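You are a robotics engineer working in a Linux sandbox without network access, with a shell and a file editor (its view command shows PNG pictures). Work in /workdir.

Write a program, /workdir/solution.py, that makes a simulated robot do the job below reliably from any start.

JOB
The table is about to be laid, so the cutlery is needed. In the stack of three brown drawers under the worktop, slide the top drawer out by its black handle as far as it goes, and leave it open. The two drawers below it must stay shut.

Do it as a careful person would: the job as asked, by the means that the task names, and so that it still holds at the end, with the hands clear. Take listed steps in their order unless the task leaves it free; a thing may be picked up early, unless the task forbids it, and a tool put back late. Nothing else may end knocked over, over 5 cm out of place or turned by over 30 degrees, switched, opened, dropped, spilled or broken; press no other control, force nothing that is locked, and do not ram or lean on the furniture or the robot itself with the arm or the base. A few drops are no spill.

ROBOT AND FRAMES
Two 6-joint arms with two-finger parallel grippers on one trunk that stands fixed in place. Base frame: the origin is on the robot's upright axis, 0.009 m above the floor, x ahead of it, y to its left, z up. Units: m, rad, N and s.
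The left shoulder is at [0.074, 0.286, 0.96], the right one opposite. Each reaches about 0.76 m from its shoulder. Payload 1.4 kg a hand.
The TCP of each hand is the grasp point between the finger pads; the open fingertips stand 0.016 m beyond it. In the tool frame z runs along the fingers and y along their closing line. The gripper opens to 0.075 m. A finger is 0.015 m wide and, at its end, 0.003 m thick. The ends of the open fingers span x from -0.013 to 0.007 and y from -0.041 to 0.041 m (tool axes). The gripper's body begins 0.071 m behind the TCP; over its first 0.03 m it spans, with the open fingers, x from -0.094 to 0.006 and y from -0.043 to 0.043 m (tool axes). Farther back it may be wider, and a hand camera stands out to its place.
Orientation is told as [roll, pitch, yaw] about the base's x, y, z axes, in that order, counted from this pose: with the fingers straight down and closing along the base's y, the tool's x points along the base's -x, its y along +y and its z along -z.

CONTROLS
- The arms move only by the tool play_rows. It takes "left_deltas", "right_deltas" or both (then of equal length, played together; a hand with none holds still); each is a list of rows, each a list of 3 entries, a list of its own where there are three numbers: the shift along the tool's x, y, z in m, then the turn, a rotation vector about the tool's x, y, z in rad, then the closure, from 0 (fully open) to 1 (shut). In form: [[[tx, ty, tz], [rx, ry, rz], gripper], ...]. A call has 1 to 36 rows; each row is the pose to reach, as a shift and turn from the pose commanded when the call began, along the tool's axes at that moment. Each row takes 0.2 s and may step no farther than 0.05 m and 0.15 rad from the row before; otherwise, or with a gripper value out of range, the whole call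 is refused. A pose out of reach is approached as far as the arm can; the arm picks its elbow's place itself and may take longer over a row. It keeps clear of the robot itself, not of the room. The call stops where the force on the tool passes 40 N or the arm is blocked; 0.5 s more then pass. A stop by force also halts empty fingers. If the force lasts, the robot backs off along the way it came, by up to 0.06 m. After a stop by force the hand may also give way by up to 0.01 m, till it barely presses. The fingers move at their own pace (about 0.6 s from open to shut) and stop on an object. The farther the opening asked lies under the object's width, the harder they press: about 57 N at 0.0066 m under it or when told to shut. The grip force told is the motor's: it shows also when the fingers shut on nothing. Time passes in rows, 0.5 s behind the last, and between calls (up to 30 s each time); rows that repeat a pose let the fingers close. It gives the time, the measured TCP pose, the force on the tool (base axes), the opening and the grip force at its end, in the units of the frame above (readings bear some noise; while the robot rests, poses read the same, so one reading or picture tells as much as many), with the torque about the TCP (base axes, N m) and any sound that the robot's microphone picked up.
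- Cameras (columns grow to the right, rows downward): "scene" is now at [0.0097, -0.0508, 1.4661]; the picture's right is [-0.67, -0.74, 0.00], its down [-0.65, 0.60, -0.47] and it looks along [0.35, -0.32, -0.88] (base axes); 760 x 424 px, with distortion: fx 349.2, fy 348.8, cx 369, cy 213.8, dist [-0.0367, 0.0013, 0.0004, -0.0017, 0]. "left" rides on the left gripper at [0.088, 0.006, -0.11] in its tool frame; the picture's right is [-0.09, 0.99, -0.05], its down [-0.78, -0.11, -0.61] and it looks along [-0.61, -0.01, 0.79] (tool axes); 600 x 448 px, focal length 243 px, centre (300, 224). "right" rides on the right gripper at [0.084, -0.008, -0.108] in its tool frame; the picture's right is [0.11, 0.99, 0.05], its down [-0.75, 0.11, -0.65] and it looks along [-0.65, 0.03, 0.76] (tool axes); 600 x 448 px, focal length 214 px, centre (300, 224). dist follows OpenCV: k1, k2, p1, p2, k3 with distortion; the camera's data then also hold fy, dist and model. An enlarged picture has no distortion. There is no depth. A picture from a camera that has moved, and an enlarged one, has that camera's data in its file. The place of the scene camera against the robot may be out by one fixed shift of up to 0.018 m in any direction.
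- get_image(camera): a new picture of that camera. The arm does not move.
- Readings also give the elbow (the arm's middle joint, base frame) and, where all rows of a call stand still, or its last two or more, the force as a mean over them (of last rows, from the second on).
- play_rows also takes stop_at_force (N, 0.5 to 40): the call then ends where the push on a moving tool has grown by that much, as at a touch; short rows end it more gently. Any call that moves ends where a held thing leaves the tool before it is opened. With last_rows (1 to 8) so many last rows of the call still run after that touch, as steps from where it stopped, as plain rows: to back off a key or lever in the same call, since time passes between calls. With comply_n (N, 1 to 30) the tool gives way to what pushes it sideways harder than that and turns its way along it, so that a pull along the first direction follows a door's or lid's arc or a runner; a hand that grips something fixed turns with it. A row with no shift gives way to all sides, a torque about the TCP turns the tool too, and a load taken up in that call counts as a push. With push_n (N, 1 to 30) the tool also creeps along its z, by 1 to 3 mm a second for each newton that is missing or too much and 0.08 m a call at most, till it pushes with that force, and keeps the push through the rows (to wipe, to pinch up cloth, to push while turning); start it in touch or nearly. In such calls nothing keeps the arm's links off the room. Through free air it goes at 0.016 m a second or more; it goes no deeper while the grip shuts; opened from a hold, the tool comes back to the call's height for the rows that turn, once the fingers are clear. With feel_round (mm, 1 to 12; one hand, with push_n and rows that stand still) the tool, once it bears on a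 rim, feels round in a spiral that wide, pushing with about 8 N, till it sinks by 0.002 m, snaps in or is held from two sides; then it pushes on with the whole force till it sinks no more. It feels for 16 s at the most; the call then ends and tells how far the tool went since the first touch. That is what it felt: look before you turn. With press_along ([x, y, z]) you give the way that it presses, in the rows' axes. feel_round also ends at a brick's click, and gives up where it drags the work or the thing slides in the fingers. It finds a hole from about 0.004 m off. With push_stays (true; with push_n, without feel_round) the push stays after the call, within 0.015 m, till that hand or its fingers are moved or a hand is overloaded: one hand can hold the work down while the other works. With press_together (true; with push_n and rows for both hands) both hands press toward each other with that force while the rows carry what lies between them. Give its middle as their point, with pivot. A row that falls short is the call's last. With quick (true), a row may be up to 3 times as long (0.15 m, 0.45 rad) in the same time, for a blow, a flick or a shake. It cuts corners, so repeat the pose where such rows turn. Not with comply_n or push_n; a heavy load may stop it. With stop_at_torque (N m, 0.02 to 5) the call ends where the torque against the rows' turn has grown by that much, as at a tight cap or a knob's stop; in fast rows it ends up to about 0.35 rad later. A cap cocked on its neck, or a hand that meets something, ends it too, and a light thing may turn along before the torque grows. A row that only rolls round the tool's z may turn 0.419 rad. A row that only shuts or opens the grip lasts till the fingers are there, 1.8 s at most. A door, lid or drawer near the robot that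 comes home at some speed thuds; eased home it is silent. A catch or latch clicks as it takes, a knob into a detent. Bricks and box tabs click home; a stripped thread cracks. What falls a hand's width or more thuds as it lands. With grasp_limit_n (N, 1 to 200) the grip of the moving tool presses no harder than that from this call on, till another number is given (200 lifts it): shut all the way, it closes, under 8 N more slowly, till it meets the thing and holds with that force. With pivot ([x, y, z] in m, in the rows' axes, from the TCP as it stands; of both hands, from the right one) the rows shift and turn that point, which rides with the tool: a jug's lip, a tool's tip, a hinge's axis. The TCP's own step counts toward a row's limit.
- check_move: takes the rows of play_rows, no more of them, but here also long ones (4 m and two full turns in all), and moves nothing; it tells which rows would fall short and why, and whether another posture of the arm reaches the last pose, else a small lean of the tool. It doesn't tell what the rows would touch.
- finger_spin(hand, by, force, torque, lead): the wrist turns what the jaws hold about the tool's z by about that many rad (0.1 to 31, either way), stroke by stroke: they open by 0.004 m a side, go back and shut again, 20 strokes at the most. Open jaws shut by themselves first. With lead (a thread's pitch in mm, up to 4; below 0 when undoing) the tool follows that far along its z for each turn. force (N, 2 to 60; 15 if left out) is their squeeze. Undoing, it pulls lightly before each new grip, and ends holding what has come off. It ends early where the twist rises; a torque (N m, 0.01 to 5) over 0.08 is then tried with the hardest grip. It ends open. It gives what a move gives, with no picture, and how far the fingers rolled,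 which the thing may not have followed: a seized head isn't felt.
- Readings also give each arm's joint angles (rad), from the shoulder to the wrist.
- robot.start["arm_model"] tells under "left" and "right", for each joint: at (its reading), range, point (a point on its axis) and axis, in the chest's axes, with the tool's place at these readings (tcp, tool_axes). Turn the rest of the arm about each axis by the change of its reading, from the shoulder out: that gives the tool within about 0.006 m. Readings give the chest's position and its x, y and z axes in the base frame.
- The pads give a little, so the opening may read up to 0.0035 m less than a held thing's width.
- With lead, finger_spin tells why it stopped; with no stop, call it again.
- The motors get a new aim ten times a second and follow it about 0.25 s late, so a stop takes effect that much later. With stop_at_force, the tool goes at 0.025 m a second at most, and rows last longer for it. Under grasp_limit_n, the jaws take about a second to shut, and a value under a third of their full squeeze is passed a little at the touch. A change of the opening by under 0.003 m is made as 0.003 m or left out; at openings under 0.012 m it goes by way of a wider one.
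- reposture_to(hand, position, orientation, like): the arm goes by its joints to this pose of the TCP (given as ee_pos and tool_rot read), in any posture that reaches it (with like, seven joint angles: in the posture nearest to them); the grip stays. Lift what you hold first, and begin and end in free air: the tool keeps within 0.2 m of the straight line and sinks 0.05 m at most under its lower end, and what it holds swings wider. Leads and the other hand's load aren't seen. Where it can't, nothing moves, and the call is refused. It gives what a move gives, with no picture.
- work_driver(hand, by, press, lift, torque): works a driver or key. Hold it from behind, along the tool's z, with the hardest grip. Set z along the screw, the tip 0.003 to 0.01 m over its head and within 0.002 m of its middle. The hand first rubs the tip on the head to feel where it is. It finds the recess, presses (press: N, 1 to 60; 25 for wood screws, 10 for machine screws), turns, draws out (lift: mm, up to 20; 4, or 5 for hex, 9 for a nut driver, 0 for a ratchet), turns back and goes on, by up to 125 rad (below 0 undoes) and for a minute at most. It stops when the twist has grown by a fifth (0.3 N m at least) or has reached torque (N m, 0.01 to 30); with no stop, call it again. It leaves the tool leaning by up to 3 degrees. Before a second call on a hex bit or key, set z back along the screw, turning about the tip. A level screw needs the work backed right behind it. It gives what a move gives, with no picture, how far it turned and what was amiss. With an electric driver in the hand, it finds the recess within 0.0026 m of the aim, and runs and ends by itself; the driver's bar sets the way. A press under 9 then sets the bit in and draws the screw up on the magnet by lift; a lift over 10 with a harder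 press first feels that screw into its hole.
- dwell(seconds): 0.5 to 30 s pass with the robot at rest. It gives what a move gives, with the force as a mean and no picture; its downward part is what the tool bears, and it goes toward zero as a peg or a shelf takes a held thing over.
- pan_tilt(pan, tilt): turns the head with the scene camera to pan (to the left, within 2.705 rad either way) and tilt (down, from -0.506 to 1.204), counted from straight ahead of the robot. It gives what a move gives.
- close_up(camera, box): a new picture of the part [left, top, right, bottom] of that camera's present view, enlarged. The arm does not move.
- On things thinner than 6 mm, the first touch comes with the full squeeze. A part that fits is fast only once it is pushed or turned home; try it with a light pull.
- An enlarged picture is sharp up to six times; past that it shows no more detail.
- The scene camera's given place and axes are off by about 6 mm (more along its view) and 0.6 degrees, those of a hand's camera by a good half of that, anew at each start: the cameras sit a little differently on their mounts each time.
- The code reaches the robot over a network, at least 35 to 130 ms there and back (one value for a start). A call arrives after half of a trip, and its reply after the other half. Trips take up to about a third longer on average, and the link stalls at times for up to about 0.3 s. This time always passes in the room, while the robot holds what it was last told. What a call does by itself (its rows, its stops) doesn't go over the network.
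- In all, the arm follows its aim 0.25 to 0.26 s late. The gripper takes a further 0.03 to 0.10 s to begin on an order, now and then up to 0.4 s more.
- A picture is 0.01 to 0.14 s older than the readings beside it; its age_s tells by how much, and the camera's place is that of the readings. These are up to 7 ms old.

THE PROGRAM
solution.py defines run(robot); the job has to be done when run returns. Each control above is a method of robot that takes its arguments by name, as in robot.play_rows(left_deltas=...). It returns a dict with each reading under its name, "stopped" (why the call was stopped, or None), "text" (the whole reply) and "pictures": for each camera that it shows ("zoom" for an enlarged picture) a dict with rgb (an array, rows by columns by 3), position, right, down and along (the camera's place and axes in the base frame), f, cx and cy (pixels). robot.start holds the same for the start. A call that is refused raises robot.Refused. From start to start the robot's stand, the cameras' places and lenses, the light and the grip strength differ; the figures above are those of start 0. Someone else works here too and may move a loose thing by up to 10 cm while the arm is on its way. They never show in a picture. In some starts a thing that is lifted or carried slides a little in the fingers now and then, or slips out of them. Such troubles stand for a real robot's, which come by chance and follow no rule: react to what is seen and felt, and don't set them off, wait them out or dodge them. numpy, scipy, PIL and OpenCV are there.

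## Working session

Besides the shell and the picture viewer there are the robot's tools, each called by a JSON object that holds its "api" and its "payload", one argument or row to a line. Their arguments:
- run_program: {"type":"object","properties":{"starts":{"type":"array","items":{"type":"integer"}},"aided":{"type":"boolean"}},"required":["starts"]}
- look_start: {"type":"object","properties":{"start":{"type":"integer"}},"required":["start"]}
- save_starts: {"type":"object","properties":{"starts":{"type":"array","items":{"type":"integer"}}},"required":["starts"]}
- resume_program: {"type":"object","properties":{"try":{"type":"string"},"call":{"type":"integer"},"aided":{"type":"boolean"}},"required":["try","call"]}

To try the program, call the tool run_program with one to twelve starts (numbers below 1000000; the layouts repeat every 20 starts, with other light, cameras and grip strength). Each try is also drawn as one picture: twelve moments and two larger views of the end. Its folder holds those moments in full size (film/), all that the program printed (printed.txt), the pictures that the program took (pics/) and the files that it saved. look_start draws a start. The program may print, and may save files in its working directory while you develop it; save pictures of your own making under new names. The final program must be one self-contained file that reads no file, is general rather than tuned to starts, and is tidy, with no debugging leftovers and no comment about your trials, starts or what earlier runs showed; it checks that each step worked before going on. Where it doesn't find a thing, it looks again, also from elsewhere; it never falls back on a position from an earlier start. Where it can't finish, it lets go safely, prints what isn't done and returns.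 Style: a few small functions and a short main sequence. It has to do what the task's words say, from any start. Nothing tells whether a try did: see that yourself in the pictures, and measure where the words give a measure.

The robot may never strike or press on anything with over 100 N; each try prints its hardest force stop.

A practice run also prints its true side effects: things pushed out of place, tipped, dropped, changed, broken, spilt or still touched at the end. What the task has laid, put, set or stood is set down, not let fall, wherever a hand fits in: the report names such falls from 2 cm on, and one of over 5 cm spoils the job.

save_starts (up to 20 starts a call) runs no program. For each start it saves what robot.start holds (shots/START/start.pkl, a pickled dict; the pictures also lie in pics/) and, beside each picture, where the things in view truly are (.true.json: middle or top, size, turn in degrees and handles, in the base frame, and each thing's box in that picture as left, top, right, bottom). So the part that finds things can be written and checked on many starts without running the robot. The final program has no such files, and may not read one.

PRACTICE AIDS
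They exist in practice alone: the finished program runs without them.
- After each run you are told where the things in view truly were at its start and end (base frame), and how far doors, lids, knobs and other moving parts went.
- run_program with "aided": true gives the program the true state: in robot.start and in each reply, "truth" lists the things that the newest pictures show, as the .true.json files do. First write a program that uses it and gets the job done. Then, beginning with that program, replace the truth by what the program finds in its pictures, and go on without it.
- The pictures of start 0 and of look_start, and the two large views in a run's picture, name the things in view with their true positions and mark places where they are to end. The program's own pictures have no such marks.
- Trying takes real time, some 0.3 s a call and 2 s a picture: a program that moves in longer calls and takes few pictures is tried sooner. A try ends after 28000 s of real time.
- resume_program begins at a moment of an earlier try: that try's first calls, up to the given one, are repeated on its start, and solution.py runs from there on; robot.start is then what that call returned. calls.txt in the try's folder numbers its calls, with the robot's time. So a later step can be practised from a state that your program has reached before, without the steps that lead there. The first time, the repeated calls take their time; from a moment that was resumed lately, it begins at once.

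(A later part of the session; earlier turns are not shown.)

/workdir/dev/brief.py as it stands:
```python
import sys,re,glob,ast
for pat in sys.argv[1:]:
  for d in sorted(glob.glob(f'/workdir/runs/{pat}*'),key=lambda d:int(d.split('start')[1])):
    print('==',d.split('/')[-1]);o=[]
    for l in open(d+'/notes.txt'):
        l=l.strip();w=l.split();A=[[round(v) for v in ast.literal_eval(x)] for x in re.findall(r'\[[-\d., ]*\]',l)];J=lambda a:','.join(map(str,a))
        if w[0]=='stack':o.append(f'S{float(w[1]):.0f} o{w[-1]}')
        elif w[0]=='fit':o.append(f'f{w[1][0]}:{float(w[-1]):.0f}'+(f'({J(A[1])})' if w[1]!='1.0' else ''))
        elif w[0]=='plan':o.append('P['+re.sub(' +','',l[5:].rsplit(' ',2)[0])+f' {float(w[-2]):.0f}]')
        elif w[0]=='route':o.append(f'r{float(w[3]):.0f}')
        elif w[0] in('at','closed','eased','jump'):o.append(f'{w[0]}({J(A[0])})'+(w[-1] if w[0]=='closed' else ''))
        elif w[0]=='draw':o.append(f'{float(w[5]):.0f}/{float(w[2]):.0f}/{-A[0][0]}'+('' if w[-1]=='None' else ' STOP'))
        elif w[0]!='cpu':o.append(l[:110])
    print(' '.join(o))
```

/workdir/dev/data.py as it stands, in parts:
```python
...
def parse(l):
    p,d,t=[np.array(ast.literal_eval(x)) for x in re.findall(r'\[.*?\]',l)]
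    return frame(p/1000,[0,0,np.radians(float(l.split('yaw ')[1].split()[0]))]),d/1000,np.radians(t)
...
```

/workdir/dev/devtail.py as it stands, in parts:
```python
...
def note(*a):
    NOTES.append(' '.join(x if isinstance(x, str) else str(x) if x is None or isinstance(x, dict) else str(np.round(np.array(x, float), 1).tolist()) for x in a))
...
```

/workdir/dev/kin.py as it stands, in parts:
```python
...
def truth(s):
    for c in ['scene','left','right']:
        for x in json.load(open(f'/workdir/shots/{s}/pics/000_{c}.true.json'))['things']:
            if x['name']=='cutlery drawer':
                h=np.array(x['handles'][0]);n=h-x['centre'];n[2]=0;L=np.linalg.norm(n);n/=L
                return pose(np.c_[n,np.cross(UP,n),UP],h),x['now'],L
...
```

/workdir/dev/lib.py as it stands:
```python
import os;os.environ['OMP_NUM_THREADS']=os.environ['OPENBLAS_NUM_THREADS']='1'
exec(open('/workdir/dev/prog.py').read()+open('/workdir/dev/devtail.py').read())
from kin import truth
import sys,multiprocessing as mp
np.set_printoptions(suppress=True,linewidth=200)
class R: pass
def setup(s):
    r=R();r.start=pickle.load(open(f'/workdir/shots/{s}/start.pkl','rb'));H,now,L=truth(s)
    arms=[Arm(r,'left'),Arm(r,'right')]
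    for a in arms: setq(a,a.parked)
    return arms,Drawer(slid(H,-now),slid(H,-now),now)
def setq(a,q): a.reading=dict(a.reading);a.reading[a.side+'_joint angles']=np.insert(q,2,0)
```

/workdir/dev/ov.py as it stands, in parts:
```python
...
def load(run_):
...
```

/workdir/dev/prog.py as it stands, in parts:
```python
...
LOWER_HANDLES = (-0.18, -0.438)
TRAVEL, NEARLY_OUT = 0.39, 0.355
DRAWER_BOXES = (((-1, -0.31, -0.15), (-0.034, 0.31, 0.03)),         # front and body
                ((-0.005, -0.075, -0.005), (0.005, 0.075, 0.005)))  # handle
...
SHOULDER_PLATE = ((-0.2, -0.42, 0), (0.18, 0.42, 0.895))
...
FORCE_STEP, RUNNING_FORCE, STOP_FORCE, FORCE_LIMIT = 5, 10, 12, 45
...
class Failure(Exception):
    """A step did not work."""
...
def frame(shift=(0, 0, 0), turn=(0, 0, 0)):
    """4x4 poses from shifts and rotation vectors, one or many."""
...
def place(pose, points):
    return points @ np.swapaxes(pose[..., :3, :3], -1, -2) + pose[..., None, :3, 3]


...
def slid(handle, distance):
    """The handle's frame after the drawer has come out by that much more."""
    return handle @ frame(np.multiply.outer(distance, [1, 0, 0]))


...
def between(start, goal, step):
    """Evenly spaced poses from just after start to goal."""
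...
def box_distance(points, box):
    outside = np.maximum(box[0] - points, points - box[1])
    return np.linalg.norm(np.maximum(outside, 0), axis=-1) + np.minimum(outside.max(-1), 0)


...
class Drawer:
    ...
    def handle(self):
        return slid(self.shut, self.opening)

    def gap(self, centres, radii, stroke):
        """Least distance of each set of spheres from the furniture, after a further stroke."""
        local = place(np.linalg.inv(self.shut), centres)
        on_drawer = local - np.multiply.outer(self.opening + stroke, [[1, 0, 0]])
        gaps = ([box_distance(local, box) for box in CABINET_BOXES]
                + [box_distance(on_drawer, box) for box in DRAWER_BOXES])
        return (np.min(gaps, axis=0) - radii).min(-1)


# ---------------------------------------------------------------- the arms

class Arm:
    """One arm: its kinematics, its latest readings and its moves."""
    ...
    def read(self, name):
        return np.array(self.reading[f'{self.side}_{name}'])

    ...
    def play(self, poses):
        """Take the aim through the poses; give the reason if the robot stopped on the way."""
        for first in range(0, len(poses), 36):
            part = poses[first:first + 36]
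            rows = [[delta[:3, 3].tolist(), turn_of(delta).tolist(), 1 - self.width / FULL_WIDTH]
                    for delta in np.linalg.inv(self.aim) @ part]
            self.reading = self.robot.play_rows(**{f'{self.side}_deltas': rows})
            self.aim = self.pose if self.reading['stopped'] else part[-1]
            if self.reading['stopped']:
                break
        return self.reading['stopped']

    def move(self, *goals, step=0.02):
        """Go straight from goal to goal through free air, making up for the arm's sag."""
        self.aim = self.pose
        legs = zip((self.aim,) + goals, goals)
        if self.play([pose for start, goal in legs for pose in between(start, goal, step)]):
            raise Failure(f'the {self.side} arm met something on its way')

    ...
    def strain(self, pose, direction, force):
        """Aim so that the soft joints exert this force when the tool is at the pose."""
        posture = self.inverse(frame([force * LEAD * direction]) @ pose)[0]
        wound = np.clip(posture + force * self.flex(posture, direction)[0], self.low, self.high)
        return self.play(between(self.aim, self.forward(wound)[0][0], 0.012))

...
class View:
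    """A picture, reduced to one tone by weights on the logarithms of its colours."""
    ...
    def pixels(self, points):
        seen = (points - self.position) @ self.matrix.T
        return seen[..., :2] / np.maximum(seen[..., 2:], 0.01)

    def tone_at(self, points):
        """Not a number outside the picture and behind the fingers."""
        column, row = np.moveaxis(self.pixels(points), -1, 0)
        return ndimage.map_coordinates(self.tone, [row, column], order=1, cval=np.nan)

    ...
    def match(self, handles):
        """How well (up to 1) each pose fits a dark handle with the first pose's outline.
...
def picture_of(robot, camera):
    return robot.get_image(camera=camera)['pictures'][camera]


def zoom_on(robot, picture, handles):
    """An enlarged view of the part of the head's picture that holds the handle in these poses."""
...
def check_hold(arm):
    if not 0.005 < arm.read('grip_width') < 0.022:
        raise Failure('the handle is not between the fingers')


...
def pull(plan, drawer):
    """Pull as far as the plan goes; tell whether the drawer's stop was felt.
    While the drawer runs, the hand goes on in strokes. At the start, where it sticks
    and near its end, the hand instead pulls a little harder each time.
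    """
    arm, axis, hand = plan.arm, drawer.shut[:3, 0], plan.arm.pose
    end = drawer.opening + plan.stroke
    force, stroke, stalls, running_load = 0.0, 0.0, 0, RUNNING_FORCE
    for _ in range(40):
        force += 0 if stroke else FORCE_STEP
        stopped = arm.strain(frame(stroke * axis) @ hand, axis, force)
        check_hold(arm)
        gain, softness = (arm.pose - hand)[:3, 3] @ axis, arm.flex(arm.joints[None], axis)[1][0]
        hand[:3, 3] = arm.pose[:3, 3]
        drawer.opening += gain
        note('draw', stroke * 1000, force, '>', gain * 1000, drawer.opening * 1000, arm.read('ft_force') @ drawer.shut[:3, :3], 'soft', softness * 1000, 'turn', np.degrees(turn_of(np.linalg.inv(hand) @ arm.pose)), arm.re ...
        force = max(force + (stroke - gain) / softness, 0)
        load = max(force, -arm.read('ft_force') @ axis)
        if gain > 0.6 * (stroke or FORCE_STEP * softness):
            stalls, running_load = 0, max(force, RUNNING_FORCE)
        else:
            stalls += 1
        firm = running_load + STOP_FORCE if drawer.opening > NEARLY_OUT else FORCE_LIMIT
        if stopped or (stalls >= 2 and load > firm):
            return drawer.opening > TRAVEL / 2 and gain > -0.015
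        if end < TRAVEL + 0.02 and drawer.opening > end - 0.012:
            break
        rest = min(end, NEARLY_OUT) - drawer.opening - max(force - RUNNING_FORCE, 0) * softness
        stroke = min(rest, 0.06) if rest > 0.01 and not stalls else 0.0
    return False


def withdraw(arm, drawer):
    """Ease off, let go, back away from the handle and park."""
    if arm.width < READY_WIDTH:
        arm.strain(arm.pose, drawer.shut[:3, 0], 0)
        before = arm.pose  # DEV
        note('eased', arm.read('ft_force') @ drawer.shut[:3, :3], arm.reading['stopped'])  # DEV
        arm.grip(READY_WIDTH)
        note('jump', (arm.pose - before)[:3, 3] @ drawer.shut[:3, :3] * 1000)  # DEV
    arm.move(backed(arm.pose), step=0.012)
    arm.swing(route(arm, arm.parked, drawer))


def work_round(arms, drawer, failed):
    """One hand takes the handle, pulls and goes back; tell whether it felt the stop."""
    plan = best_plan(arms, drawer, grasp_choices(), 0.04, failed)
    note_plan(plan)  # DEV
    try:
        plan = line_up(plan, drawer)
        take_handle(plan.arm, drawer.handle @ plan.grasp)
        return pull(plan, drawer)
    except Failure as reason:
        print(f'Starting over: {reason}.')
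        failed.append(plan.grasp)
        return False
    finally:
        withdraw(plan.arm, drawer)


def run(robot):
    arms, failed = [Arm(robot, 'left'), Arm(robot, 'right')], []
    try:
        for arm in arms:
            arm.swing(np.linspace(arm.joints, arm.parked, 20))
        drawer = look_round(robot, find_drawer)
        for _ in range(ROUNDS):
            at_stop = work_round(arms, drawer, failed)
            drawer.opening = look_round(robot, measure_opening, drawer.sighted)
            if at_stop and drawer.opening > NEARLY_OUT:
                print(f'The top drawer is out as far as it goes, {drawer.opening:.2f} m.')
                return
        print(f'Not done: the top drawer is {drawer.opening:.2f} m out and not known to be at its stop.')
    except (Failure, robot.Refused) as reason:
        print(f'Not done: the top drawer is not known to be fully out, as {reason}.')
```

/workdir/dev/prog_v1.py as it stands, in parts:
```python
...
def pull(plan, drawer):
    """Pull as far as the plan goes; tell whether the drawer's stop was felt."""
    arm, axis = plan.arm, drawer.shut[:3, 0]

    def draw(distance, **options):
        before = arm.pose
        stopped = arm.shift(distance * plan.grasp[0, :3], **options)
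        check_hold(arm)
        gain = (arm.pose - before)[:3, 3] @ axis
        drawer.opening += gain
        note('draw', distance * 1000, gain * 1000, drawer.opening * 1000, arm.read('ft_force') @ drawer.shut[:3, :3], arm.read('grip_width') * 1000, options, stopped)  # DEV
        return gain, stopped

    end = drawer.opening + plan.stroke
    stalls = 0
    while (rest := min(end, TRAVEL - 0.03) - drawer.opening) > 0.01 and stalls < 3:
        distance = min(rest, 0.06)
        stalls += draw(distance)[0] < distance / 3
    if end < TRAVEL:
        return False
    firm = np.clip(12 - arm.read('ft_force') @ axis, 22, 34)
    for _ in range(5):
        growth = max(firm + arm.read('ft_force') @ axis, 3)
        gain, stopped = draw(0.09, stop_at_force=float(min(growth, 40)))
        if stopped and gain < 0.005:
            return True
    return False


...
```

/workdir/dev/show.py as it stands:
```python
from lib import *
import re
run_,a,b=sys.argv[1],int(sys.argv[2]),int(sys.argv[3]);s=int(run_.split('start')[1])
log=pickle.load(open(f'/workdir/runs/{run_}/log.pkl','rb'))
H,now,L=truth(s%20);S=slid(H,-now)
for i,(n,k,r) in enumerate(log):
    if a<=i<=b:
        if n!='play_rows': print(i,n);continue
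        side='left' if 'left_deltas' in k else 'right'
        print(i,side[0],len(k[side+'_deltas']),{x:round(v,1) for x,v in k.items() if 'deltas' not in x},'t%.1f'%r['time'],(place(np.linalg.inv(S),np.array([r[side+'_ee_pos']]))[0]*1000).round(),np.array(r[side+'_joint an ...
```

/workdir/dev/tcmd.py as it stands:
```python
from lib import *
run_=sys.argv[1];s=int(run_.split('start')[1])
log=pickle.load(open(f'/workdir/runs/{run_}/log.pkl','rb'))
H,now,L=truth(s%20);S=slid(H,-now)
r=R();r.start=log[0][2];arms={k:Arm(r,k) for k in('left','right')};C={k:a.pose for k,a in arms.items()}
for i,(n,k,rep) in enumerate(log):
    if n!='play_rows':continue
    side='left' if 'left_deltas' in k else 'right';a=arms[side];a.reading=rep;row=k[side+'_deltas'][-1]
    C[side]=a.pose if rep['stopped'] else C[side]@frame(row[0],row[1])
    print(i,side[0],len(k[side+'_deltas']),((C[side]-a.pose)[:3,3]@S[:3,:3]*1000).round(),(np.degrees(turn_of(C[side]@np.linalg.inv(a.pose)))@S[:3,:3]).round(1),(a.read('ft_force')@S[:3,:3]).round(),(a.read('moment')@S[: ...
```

```bash
cd /workdir/dev && grep -h '^!' ../runs/*/notes.txt | cut -c1-220 | sort | uniq -c | sort -rn | head -12; python3 - <<'E'
from lib import *
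import glob,re,collections
c=collections.Counter()
for d in sorted(glob.glob('/workdir/runs/*/log.pkl')):
    try: log=pickle.load(open(d,'rb'))
    except Exception as e: continue
    for it in log:
        if len(it)==3 and it[0]=='play_rows':
            for l in it[2]['text'].split('\n'):
                if not re.match(r'(left_|right_|time|chest|head)',l): c[(d.split('/')[-2][:3],re.sub(r'[\d.]+','#',l)[:260])]+=1
for k,v in c.items():print(v,k)
for s in range(20):
    H,now,L=truth(s);F=slid(H,0.39-now);cs=place(F,np.array([[-.034,-.3,0],[-.034,.3,0]]));i=np.argmin(cs[:,0]);print(s,cs[i].round(3)[:2],end=' | ')
E
```

```text
      1 ! 40.0 left hand out of reach,  row 1 (row 1: the arm is stretched; short by 0.01 m and 0.0 rad)
      1 ! 39.0 left hand out of reach,  row 3 (row 3: the arm is stretched; short by 0.011 m and 0.0 rad)
      1 ! 28.0 right hand out of reach, row 4 (row 4: the arm can't take that pose from this posture; short by 0.01 m and 0.0 rad)
      1 ! 25.0 right hand out of reach, row 1 (row 1: the arm can't take that pose from this posture; short by 0.009 m and 0.0 rad)
      1 ! 24.0 right hand out of reach, row 1 (row 1: the arm can't take that pose from this posture; short by 0.009 m and 0.0 rad)
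      1 ! 23.0 right hand out of reach, row 1 (row 1: the arm can't take that pose from this posture; short by 0.009 m and 0.0 rad)
      1 ! 22.0 right hand out of reach, row 1 (row 1: the arm can't take that pose from this posture; short by 0.009 m and 0.0 rad)
      1 ! 21.0 right hand out of reach, row 8 (row 8: the arm can't take that pose from this posture; short by 0.012 m and 0.0 rad)
      1 ! 20.0 left hand out of reach,  row 1 (row 1: the arm is stretched; short by 0.007 m and 0.0 rad)
      1 ! 19.0 left hand out of reach,  row 1 (row 1: the arm is stretched; short by 0.008 m and 0.0 rad)
      1 ! 18.0 left hand out of reach,  row 1 (row 1: the arm is stretched; short by 0.011 m and 0.0 rad)
      1 ! 18.0 left hand out of reach,  row 1 (row 1: the arm is stretched; short by 0.007 m and 0.0 rad)
62 ('006', "left joints allow a turn about the tool's z of: [#, -#]")
42 ('006', "right joints allow a turn about the tool's z of: [#, -#]")
6 ('006', "right hand out of reach, approached as far as the arm can: row # (row #: the arm can't take that pose from this posture; short by # m and # rad)")
1 ('006', "stopped in row # (left hand): the force on the tool changed by as much as was asked; the commanded pose now lies on the row's line, as far along as the tool got")
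8 ('006', 'left hand out of reach, approached as far as the arm can: row # (row #: the arm is stretched; short by # m and # rad)')
1 ('006', "left joints allow a turn about the tool's z of: [#, #]")
2 ('006', "stopped in row # (right hand): the force on the tool changed by as much as was asked; the commanded pose now lies on the row's line, as far along as the tool got")
101 ('007', "left joints allow a turn about the tool's z of: [#, -#]")
81 ('007', "right joints allow a turn about the tool's z of: [#, -#]")
96 ('009', "left joints allow a turn about the tool's z of: [#, -#]")
171 ('009', "right joints allow a turn about the tool's z of: [#, -#]")
105 ('009', 'stops so far: #, the hardest at # N')
1 ('009', 'stopped in row # (left hand): the force on the tool passed its limit at # N (the readings are from after the stop); the commanded pose is now the measured one')
6 ('009', 'stopped in row # (right hand): the force on the tool passed its limit at # N (the readings are from after the stop); the commanded pose is now the measured one')
144 ('010', "left joints allow a turn about the tool's z of: [#, -#]")
192 ('010', "right joints allow a turn about the tool's z of: [#, -#]")
26 ('010', 'stops so far: #, the hardest at # N')
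4 ('010', 'stopped in row # (left hand): the force on the tool passed its limit at # N (the readings are from after the stop); the commanded pose is now the measured one')
153 ('011', "left joints allow a turn about the tool's z of: [#, -#]")
103 ('011', "right joints allow a turn about the tool's z of: [#, -#]")
5 ('011', 'stops so far: #, the hardest at # N')
1 ('011', 'stopped in row # (right hand): the force on the tool passed its limit at # N (the readings are from after the stop); the commanded pose is now the measured one')
0 [ 0.225 -0.197] | 1 [ 0.183 -0.084] | 2 [ 0.331 -0.084] | 3 [ 0.213 -0.051] | 4 [0.23  0.105] | 5 [ 0.192 -0.073] | 6 [ 0.353 -0.141] | 7 [ 0.201 -0.06 ] | 8 [0.209 0.012] | 9 [ 0.402 -0.083] | 10 [ 0.213 -0.08 ] | 11 [ 0.204 -0.091] | 12 [ 0.412 -0.173] | 13 [ 0.427 -0.069] | 14 [ 0.199 -0.036] | 15 [ 0.166 -0.014] | 16 [ 0.36  -0.079] | 17 [ 0.37  -0.142] | 18 [ 0.359 -0.092] | 19 [ 0.354 -0.154] | 
```

```bash
cd /workdir/dev && cp prog.py prog_v2.py && python3 - <<'E'
s=open('prog.py').read()
def rep(a,b):
    global s
    assert s.count(a)==1,(s.count(a),a)
    s=s.replace(a,b)
rep("TRAVEL, NEARLY_OUT = 0.39, 0.355\n","TRAVEL, END_ZONE = 0.39, 0.035\nFRONT_CORNERS = np.array([[-0.034, -0.3, 0.03], [-0.034, 0.3, 0.03]])\n")
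rep('''        return slid(self.shut, self.opening)

''','''        return slid(self.shut, self.opening)

    @property
    def room(self):
        """The opening at which a corner of the front would meet the robot."""
        corners = place(slid(self.shut, 0.002 * np.arange(300)), FRONT_CORNERS)
        return 0.002 * np.cumprod(box_distance(corners, SHOULDER_PLATE).min(1) > 0).sum()

    @property
    def nearly_out(self):
        return min(TRAVEL, self.room) - END_ZONE

''')
rep('''        """Take the aim through the poses; give the reason if the robot stopped on the way."""''','''        """Take the commanded pose through the poses; give the reason if the robot stopped."""''')
rep('''            self.aim = self.pose if self.reading['stopped'] else part[-1]
''','''            fell_short = self.reading['stopped'] or 'out of reach' in self.reading['text']
            self.aim = self.pose if fell_short else part[-1]
''')
rep('''        """Go straight from goal to goal through free air, making up for the arm's sag."""
        self.aim = self.pose
        legs = zip((self.aim,) + goals, goals)
        if self.play([pose for start, goal in legs for pose in between(start, goal, step)]):
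''','''        """Go straight from goal to goal through free air, making up for the arm's lag."""
        lag = self.aim @ np.linalg.inv(self.pose)
        legs = zip((self.pose,) + goals, goals)
        if self.play([lag @ pose for start, goal in legs for pose in between(start, goal, step)]):
''')
rep('''        stopped = arm.strain(frame(stroke * axis) @ hand, axis, force)
        check_hold(arm)
''','''        if arm.strain(frame(stroke * axis) @ hand, axis, force):
            raise Failure('the pull was stopped')
        check_hold(arm)
''')
rep(", arm.read('grip_width') * 1000, stopped)  # DEV",", arm.read('grip_width') * 1000, None)  # DEV")
rep('''if drawer.opening > NEARLY_OUT else FORCE_LIMIT
        if stopped or (stalls >= 2 and load > firm):
            return drawer.opening > TRAVEL / 2 and gain > -0.015
''','''if drawer.opening > drawer.nearly_out else FORCE_LIMIT
        if stalls >= 2 and load > firm:
            return drawer.opening > TRAVEL / 2
''')
rep("rest = min(end, NEARLY_OUT)","rest = min(end, drawer.nearly_out)")
rep('''def withdraw(arm, drawer):
''','''def ease_off_trunk(arm, drawer):
    """Push until the head sees the drawer just move, so that it does not rest against the robot."""
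    robot, axis = arm.robot, drawer.shut[:3, 0]
    arm.strain(arm.pose, axis, 0)
    corner = FRONT_CORNERS[place(drawer.handle, FRONT_CORNERS)[:, 0].argmin()]
    patch = drawer.handle @ frame(corner * [1, 0.65, 1])
    points = place(patch, np.mgrid[-0.06:0.02:0.001, -0.07:0.07:0.001, 0:1].reshape(3, -1).T)
    robot.pan_tilt(pan=0, tilt=1.1)
    picture, hand = picture_of(robot, 'scene'), arm.pose
    behind, before, ahead = zoom_on(robot, picture, patch).tone_at(points + [[[-0.002]], [[0]], [[0.002]]] * axis)
    slope = np.nan_to_num(ahead - behind) / 0.004
    for force in np.arange(1, 15, 0.15):
        arm.strain(hand, -axis, force)
        change = np.nan_to_num(zoom_on(robot, picture, patch).tone_at(points) - before)
        note('nudge', force * 10, change @ slope / (slope @ slope) * 10000, (arm.pose - hand)[:3, 3] @ axis * 1000, arm.read('ft_force') @ axis)  # DEV
        if change @ slope >= 0.0002 * slope @ slope or (hand - arm.pose)[:3, 3] @ axis > 0.012:
            return
    raise Failure('the drawer may still rest against the robot')


def withdraw(arm, drawer):
''')
rep('''        return pull(plan, drawer)
''','''        at_stop = pull(plan, drawer)
        note('room', drawer.room * 1000)  # DEV
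        if at_stop and drawer.opening > drawer.room - END_ZONE:
            ease_off_trunk(plan.arm, drawer)
        return at_stop
''')
rep("drawer.opening > NEARLY_OUT:\n                print","drawer.opening > drawer.nearly_out:\n                print")
open('prog.py','w').write(s)
E
grep -n NEARLY_OUT prog.py; cd ..; cat dev/prog.py dev/devtail.py > solution.py; sed -i "s/        elif w\[0\]!='cpu'/        elif w[0]=='nudge':o.append(f'n{float(w[2])*10:.0f}')\n        elif w[0]!='cpu'/" dev/brief.py
```

```text
(no output)
```

```bash
cd /workdir/dev && python3 - <<'E'
s=open('prog.py').read()
def rep(a,b):
    global s
    assert s.count(a)==1,(s.count(a),a)
    s=s.replace(a,b)
rep('''        if arm.strain(frame(stroke * axis) @ hand, axis, force):
            raise Failure('the pull was stopped')
''','''        stopped = arm.strain(frame(stroke * axis) @ hand, axis, force)
''')
rep(", arm.read('grip_width') * 1000, None)  # DEV\n",""", arm.read('grip_width') * 1000, stopped)  # DEV
        if stopped:
            raise Failure('the pull met too much force')
""")
rep("            return drawer.opening > TRAVEL / 2\n","            return True\n")
open('prog.py','w').write(s)
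E
cd ..; cat dev/prog.py dev/devtail.py > solution.py
```

```text
(no output)
```

{"api": "run_program", "payload": {
  "starts": [35,55,52]
}}

```text
start 35: the program ran to its end; ended at 97 s after 84 calls; force stops 0; side effects: none; picture: runs/012_start35/film.png
truly, at the start (base frame, m): cutlery drawer middle [0.796, -0.208, 0.747], slid to 0.0 (shut 0.0, open 0.39); sink stopper middle [0.437, -0.376, 0.929], turned 95.0 degrees; cereal bowl middle [0.65, -0.142, 0.949], turned 176.0 degrees
truly, at the end (base frame, m): cutlery drawer middle [0.53, 0.05, 0.747], slid to 0.3708 (shut 0.0, open 0.39); sink stopper middle [0.437, -0.376, 0.929], turned 95.0 degrees; drying rack link middle [0.392, -0.689, 0.919], turned to -0.0 degrees (shut 0.0, open 85.0); drying rack link middle [0.418, -0.662, 0.919], turned to -0.0 degrees (shut 0.0, open 85.0); drying rack link middle [0.366, -0.716, 0.919], turned to 0.0 degrees (shut 0.0, open 85.0); drying rack link middle [0.444, -0.635, 0.919], turned to -0.0 degrees (shut 0.0, open 85.0); drying rack link middle [0.34, -0.743, 0.919], turned to 0.0 degrees (shut 0.0, open 85.0); drying rack link middle [0.471, -0.608, 0.919], turned to -0.0 degrees (shut 0.0, open 85.0); drying rack link middle [0.314, -0.77, 0.919], turned to -0.0 degrees (shut 0.0, open 85.0); drying rack link middle [0.497, -0.581, 0.919], turned to -0.0 degrees (shut 0.0, open 85.0); roll-up drying rack middle [0.287, -0.797, 0.919], turned 136.0 degrees; drying rack link middle [0.523, -0.554, 0.919], turned to 0.0 degrees (shut 0.0, open 85.0); drying rack link middle [0.261, -0.824, 0.919], turned to -0.0 degrees (shut 0.0, open 85.0); sponge middle [0.551, -0.483, 0.931]; drying rack link middle [0.235, -0.851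, 0.919], turned to 0.0 degrees (shut 0.0, open 85.0); drying rack link middle [0.209, -0.878, 0.919], turned to 0.0 degrees (shut 0.0, open 85.0)
truly, parts that move: cutlery drawer slides from 0 (shut) to 390 (open) mm: 0 at the start, 0 to 371.1 on the way, 370.8 at the end; drying rack link turns from 0 (shut) to 85 (open) degrees: -0 at the start, -0 to -0 on the way, -0 at the end; drying rack link turns from 0 (shut) to 85 (open) degrees: -0 at the start, -0 to -0 on the way, -0 at the end; drying rack link turns from 0 (shut) to 85 (open) degrees: 0 at the start, 0 to 0 on the way, 0 at the end; drying rack link turns from 0 (shut) to 85 (open) degrees: -0 at the start, -0 to -0 on the way, -0 at the end; drying rack link turns from 0 (shut) to 85 (open) degrees: 0 at the start, 0 to 0 on the way, 0 at the end; drying rack link turns from 0 (shut) to 85 (open) degrees: -0 at the start, -0 to -0 on the way, -0 at the end; drying rack link turns from 0 (shut) to 85 (open) degrees: -0 at the start, -0 to -0 on the way, -0 at the end
The top drawer is out as far as it goes, 0.38 m.

start 55: the program ran to its end; ended at 99 s after 97 calls; force stops 0; side effects: none; picture: runs/012_start55/film.png
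truly, at the start (base frame, m): cutlery drawer middle [0.796, -0.208, 0.747], slid to 0.0 (shut 0.0, open 0.39); sink stopper middle [0.437, -0.376, 0.929], turned 95.0 degrees; cereal bowl middle [0.65, -0.142, 0.949], turned 176.0 degrees
truly, at the end (base frame, m): cutlery drawer middle [0.53, 0.05, 0.747], slid to 0.3709 (shut 0.0, open 0.39); sink stopper middle [0.437, -0.376, 0.929], turned 95.0 degrees; drying rack link middle [0.392, -0.689, 0.919], turned to -0.0 degrees (shut 0.0, open 85.0); drying rack link middle [0.418, -0.662, 0.919], turned to -0.0 degrees (shut 0.0, open 85.0); drying rack link middle [0.366, -0.716, 0.919], turned to 0.0 degrees (shut 0.0, open 85.0); drying rack link middle [0.444, -0.635, 0.919], turned to -0.0 degrees (shut 0.0, open 85.0); drying rack link middle [0.34, -0.743, 0.919], turned to 0.0 degrees (shut 0.0, open 85.0); drying rack link middle [0.471, -0.608, 0.919], turned to -0.0 degrees (shut 0.0, open 85.0); drying rack link middle [0.314, -0.77, 0.919], turned to -0.0 degrees (shut 0.0, open 85.0); drying rack link middle [0.497, -0.581, 0.919], turned to -0.0 degrees (shut 0.0, open 85.0); roll-up drying rack middle [0.287, -0.797, 0.919], turned 136.0 degrees; drying rack link middle [0.523, -0.554, 0.919], turned to 0.0 degrees (shut 0.0, open 85.0); drying rack link middle [0.261, -0.824, 0.919], turned to -0.0 degrees (shut 0.0, open 85.0); sponge middle [0.551, -0.483, 0.931]; drying rack link middle [0.235, -0.851, 0.919], turned to 0.0 degrees (shut 0.0, open 85.0); drying rack link middle [0.209, -0.878, 0.919], turned to 0.0 degrees (shut 0.0, open 85.0)
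truly, parts that move: cutlery drawer slides from 0 (shut) to 390 (open) mm: 0 at the start, 0 to 371.1 on the way, 370.9 at the end; drying rack link turns from 0 (shut) to 85 (open) degrees: -0 at the start, -0 to -0 on the way, -0 at the end; drying rack link turns from 0 (shut) to 85 (open) degrees: -0 at the start, -0 to -0 on the way, -0 at the end; drying rack link turns from 0 (shut) to 85 (open) degrees: 0 at the start, 0 to 0 on the way, 0 at the end; drying rack link turns from 0 (shut) to 85 (open) degrees: -0 at the start, -0 to -0 on the way, -0 at the end; drying rack link turns from 0 (shut) to 85 (open) degrees: 0 at the start, 0 to 0 on the way, 0 at the end; drying rack link turns from 0 (shut) to 85 (open) degrees: -0 at the start, -0 to -0 on the way, -0 at the end; drying rack link turns from 0 (shut) to 85 (open) degrees: -0 at the start, -0 to -0 on the way, -0 at the end
The top drawer is out as far as it goes, 0.38 m.

start 52: the program ran to its end; ended at 128 s after 61 calls; force stops 1, the hardest at 40 N; side effects: none; picture: runs/012_start52/film.png
truly, at the start (base frame, m): cutlery drawer middle [0.699, 0.421, 0.742], slid to 0.0 (shut 0.0, open 0.39); carafe middle [0.412, 0.59, 1.036], turned -138.0 degrees; slice of bread middle [0.405, 0.315, 0.929]; dinner plate middle [0.463, 0.321, 0.923], turned -85.0 degrees; slice of bread middle [0.518, 0.326, 0.929]; wine glass middle [0.555, 0.667, 1.021], turned -109.0 degrees; water jug middle [0.45, 0.793, 1.016], turned 11.0 degrees
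truly, at the end (base frame, m): cutlery drawer middle [0.708, 0.031, 0.742], slid to 0.39 (shut 0.0, open 0.39); carafe middle [0.412, 0.59, 1.036], turned -138.0 degrees; slice of bread middle [0.405, 0.315, 0.929]; dinner plate middle [0.463, 0.321, 0.923], turned -85.0 degrees; slice of bread middle [0.518, 0.326, 0.929]; water jug middle [0.45, 0.793, 1.016], turned 11.0 degrees; wine glass middle [0.555, 0.667, 1.021], turned -109.0 degrees
truly, parts that move: cutlery drawer slides from 0 (shut) to 390 (open) mm: 0 at the start, 0 to 390 on the way, 390 at the end; middle drawer slides from 0 (shut) to 390 (open) mm: 0 at the start, 0 to 0 on the way, 0 at the end
Starting over: the handle is not between the fingers.
The top drawer is out as far as it goes, 0.40 m.
```

```bash
cd /workdir/dev && python3 brief.py 012; python3 tcmd.py 012_start52 | sed -n 5,22p;  python3 show.py 012_start52 13 22 120; grep nudge ../runs/012_start55/notes.txt | tail -8; grep '^fit' ../runs/012_start52/notes.txt; cat snaps.py
```

```text
== 012_start35
S227 o3.5 f1:96 P[lefty-0.025yaw-12dip30cam1 416] r69 r73 f2:97(-2,12,1) P[lefty-0.025yaw-12dip30cam1 416] f3:97(0,-1,0) at(0,-1,-1) closed(0,2,0)9.6 5/5/11 6/9/17 8/14/24 22/18/3 91/11/8 155/7/7 217/6/6 278/5/8 338/4/8 344/10/6 353/11/7 363/11/7 371/11/6 376/11/13 376/13/22 377/18/25 room 382.0 n2 n1 n2 n3 n3 n3 n4 n3 n4 n11 n12 n12 n12 n13 n12 n12 n5 n15 n15 n15 n34 eased(1,1,1) jump(0,0,0) r17 f1:93
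== 012_start52
S248 o7.0 f1:96 P[righty-0.065yaw-30dip10cam1 413] r85 r67 f2:93(3,-6,9) P[righty-0.065yaw-35dip10cam1 413] f3:94(1,-2,-2) at(6,0,-1) closed(8,5,-2)32.0 eased(1,-1,0) jump(2,0,-7) r12 f1:94 P[righty-0.065yaw-50dip10cam-1 413] r62 r56 f2:93(5,-1,20) P[righty-0.065yaw-50dip10cam-1 413] f3:91(1,0,0) at(0,-9,0) closed(1,-1,0)10.7 13/5/6 18/9/18 30/13/14 45/15/15 64/18/11 139/14/9 212/11/6 280/8/6 342/6/4 355/6/5 372/11/6 399/13/4 411/12/12 413/15/16 416/19/21 418/24/25 room 600.0 eased(-2,-5,0) jump(6,5,5) r13 f1:66
== 012_start55
S205 o0.0 f1:92 P[lefty-0.025yaw-12dip30cam1 420] r65 r68 f2:97(-1,24,1) P[lefty-0.025yaw-0dip40cam1 420] f3:97(1,-1,-1) at(1,0,0) closed(0,1,0)9.9 1/5/12 3/9/14 4/14/19 8/18/19 26/22/4 96/15/12 164/11/9 228/8/10 291/7/8 340/5/8 347/10/6 357/12/6 368/12/6 373/12/16 374/15/25 room 374.0 n3 n3 n3 n4 n4 n3 n4 n4 n6 n5 n5 n7 n7 n8 n8 n7 n9 n9 n10 n12 n12 n15 n14 n15 n9 n9 n20 n24 eased(-1,-2,0) jump(0,0,0) r26 f1:88
9 r 7 [-2.  1. -4.] [0.6 0.1 0.1] [ 1. -2.  2.] [-0.2 -0.1 -0. ] 0.0399
11 r 6 [-2. -2. -8.] [-0.9 -0.3  0.1] [ 3. -3.  3.] [ 0.  -0.   0.1] 0.0399
13 r 1 [-1. -3. -9.] [-0.8 -0.6 -0.2] [ 7. -8.  4.] [0.1 0.  0. ] 0.0399
14 r 4 [ -5.  -5. -10.] [-0.9 -1.3 -1.4] [ 16. -14.   5.] [0.2 0.6 1.2] 0.0399
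15 r 1 [ -9.  -8. -11.] [-1.2 -1.8 -1.9] [ 16. -11.   4.] [0.1 0.7 1.5] 0.0399
16 r 1 [-14. -12. -12.] [-1.3 -2.1 -2.1] [ 24. -17.   6.] [0.4 1.  2.3] 0.0398
17 r 4 [0. 0. 0.] [0. 0. 0.] [ 0. -1.  0.] [-0.1 -0.  -0.1] 0.032
19 r 1 [ 1. -1. -9.] [-0.4 -1.5  0.1] [ 1. -1.  0.] [-0.3  0.5  0.1] 0.0109
20 r 4 [-1. -1. -2.] [-0.6 -0.2 -0.2] [ 4. -5.  2.] [-0.1  0.  -0.1] 0.0398
21 r 4 [3. 1. 8.] [ 0.1  0.7 -0.7] [-7.  8. -4.] [-0.1 -0.  -0.1] 0.0398
22 r 36 [-0. -9. -2.] [-1.3  0.8 -1. ] [1. 5. 1.] [ 0.  -0.1 -0.1] 0.0398
23 r 15 [-5. -6.  4.] [-1.8 -0.2 -1.2] [1. 2. 1.] [0.  0.  0.1] 0.0398
27 r 35 [-1.  2. -8.] [-1.3  0.6 -0.2] [ 3. -5.  2.] [-0.1 -0.1 -0.1] 0.0398
29 r 7 [ -1.  -1. -10.] [-1.4  0.1 -0.4] [ 3. -6.  3.] [-0. -0. -0.] 0.0398
31 r 4 [ -0.  -1. -13.] [-2.3 -0.5 -0.9] [ 2. -3.  2.] [0.1 0.  0. ] 0.0398
33 r 1 [ -1.   0. -13.] [-2.2 -0.3 -0.9] [  8. -11.   4.] [0.1 0.1 0.1] 0.0398
34 r 4 [  2.   0. -10.] [-2.   0.1 -1.3] [  7. -11.   4.] [0.1 0.  0. ] 0.0398
35 r 1 [0. 1. 3.] [-1.   0.5 -0.8] [-8. 12. -6.] [-0.1 -0.1  0.1] 0.0398
13 r 1 {} t40.8 [ 18. -86.  10.] [ 0.69  1.33  1.07 -0.65  1.29 -1.59] [ 7. -8.  4.] 0.0399 
14 r 4 {} t42.1 [ -2. -68.   6.] [ 0.7   1.49  0.74 -0.5   1.27 -1.58] [ 16. -14.   5.] 0.0399 
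15 r 1 {} t42.9 [ -1. -66.   6.] [ 0.7   1.5   0.73 -0.49  1.28 -1.59] [ 16. -11.   4.] 0.0399 
16 r 1 {} t43.6 [ -1. -65.   5.] [ 0.7   1.5   0.71 -0.48  1.29 -1.59] [ 24. -17.   6.] 0.0398 
17 r 4 {} t44.4 [  2. -64.  -0.] [ 0.7   1.51  0.72 -0.47  1.31 -1.57] [ 0. -1.  0.] 0.032 stopped in row 1 (right hand): the force on the tool passed its limit at 40 N (the readings are from after the stop); th
18 close_up
19 r 1 {} t45.5 [  0. -63.   9.] [ 0.7   1.5   0.72 -0.49  1.31 -1.55] [ 1. -1.  0.] 0.0109 
20 r 4 {} t47.0 [  3. -63.   2.] [ 0.69  1.51  0.72 -0.48  1.3  -1.57] [ 4. -5.  2.] 0.0398 
21 r 4 {} t48.4 [ 31. -89.  -1.] [ 0.68  1.31  1.14 -0.68  1.28 -1.58] [-7.  8. -4.] 0.0398 
22 r 36 {} t58.3 [ 768. -300.  205.] [-0.57  0.18  1.58  0.65  1.66 -0.84] [1. 5. 1.] 0.0398 
nudge 40.0 1.2 -1.3 5.0
nudge 41.5 1.5 -1.3 4.6
nudge 43.0 1.4 -1.4 4.4
nudge 44.5 1.5 -1.4 3.7
nudge 46.0 0.9 -1.5 5.3
nudge 47.5 0.9 -1.5 5.0
nudge 49.0 2.0 -1.5 4.2
nudge 50.5 2.4 -1.5 5.6
fit 1.0 [706.4, 194.3, 828.6] yaw -89.2 d [0.7, 0.4, -1.4] tilt [0.0, 0.0, 0.0] match 95.9
fit 2.0 [700.9, 190.8, 837.5] yaw -89.2 d [3.4, -5.6, 8.9] tilt [-0.8, 1.4, -3.5] match 93.0
fit 3.0 [699.0, 190.2, 835.6] yaw -89.2 d [0.6, -1.8, -2.0] tilt [-1.6, 0.8, -4.2] match 94.0
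fit 1.0 [706.6, 194.5, 828.6] yaw -89.2 d [-188.3, 0.2, 0.0] tilt [0.0, 0.0, 0.0] match 93.5
fit 2.0 [705.7, 189.8, 849.0] yaw -89.2 d [4.7, -0.7, 20.3] tilt [1.6, -1.6, -4.4] match 92.6
fit 3.0 [705.7, 188.4, 849.1] yaw -89.2 d [1.4, -0.1, 0.2] tilt [1.6, -1.5, -4.6] match 91.1
fit 1.0 [710.2, -196.9, 828.6] yaw -89.5 d [203.2, -1.6, 0.0] tilt [-0.0, 0.0, -0.0] match 66.2
from lib import *
import glob
ims=[]
for d in [d for a in sys.argv[1:] for d in sorted(glob.glob(f'/workdir/runs/{a}*'))]:
    P=[r['pictures']['zoom']['rgb'] for n,k,r in pickle.load(open(d+'/log.pkl','rb')) if n=='close_up' and k['camera']!='scene'][:2]
    for p in P:
        im=cv2.resize(np.uint8(255*(p[:,170:430]/255.)**.55),(156,270),interpolation=cv2.INTER_AREA);cv2.putText(im,d.split('start')[1],(2,14),0,.5,(255,255,0));ims.append(im)
while len(ims)%9:ims.append(ims[0]*0)
cv2.imwrite('/workdir/pics/ov.png',np.vstack([np.hstack(ims[i:i+9]) for i in range(0,len(ims),9)])[...,::-1])
```

```bash
cd /workdir/dev && ls ../runs/012_start52/pics ../runs/012_start52/film; python3 - <<'E'
from lib import *
ims=[]
for d in ('011_start52','012_start52'):
    log=pickle.load(open(f'/workdir/runs/{d}/log.pkl','rb'))
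    ims.append(log[18][2]['pictures']['zoom']['rgb'])
ims.append(log[12][2]['pictures']['right']['rgb']);ims.append(log[10][2]['pictures']['right']['rgb'])
ims=[cv2.resize(np.uint8(255*(p/255.)**.6),(600,448)) for p in ims]
cv2.imwrite('/workdir/pics/ov.png',np.vstack([np.hstack(ims[:2]),np.hstack(ims[2:])])[...,::-1])
E
```

```text
../runs/012_start52/film:
00_0s.png
01_11s.png
02_28s.png
03_36s.png
04_48s.png
05_63s.png
06_82s.png
07_93s.png
08_104s.png
09_110s.png
10_127s.png
11_128s.png

../runs/012_start52/pics:
000_left.json
000_left.png
000_right.json
000_right.png
000_scene.json
000_scene.png
005_scene.json
005_scene.png
006_zoom.json
006_zoom.png
011_right.json
011_right.png
013_right.json
013_right.png
016_right.json
016_right.png
023_zoom.json
023_zoom.png
032_scene.json
032_scene.png
033_zoom.json
033_zoom.png
036_right.json
036_right.png
038_right.json
038_right.png
041_right.json
041_right.png
048_zoom.json
048_zoom.png
076_scene.json
076_scene.png
077_zoom.json
077_zoom.png
```

View /workdir/pics/ov.png

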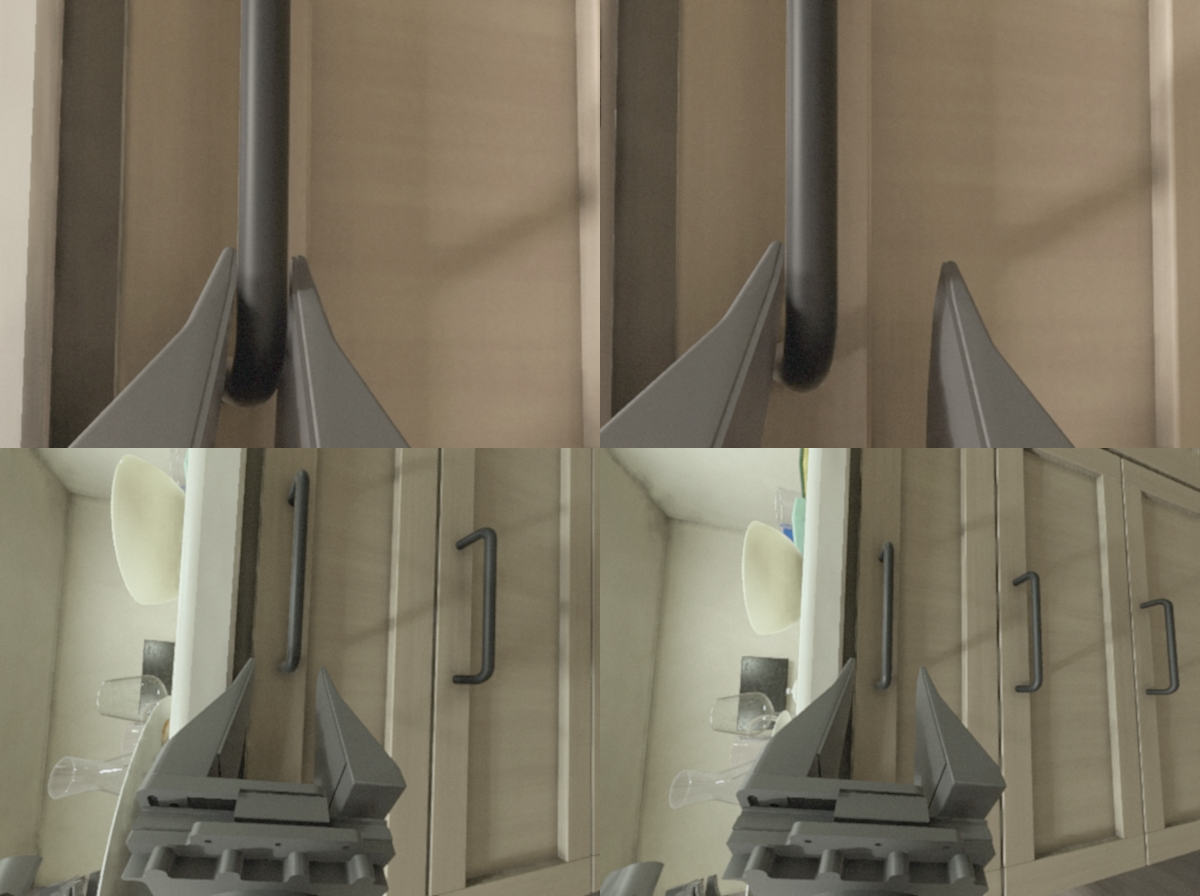

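```bash
cd /workdir/dev && ls ../runs/011_start52/film; python3 - <<'E'
from data import *
im=cv2.imread('/workdir/runs/011_start52/film/05_37s.png');print(im.shape)
im=cv2.imread('/workdir/runs/011_start52/film/06_49s.png')
h,w=im.shape[:2]
a=cv2.resize(im[int(h*.38):int(h*.72),int(w*.34):int(w*.53)],(600,600),interpolation=cv2.INTER_CUBIC)
a=np.uint8(255*(a/255.)**.6)
log=pickle.load(open(f'/workdir/runs/012_start52/log.pkl','rb'))
l=[x for x in open('/workdir/runs/012_start52/notes.txt') if x.startswith('fit 3')][0];H,d,t=parse(l)
r=R();r.start=log[0][2];arm=Arm(r,'right');outs=[]
for i in (8,12):
    arm.reading=log[i-1][2];pic=log[i][2]['pictures']['right'];v=View(pic,arm.pose);Hv=v.tool@frame(turn=-t)@np.linalg.inv(v.tool)@H
    b=cv2.resize(np.uint8(255*(pic['rgb']/255.)**.8),None,fx=3,fy=3,interpolation=cv2.INTER_CUBIC)[...,::-1].copy()
    for x,z,c in((-.018,.04,(0,0,255)),(-.018,.08,(0,255,0)),(0,0,(255,255,0)),(-.034,.03,(255,0,255))):
        for p in v.pixels(place(Hv,np.linspace([x,-.1,z],[x,.1,z],21))):cv2.circle(b,tuple(np.int32(p*3+1)),2,c,-1)
    c=np.int32(v.pixels(place(Hv,np.array([[-.01,-.03,.035]])))[0]*3);y0=max(c[1]-300,0)
    outs.append(b[y0:y0+600,c[0]-190:c[0]+190])
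cv2.imwrite('/workdir/pics/ov.png',np.hstack([a]+outs))
E
```

```text
00_0s.png
01_9s.png
02_11s.png
03_16s.png
04_28s.png
05_37s.png
06_49s.png
07_54s.png
08_60s.png
09_74s.png
10_75s.png
11_76s.png
(400, 640, 3)
```

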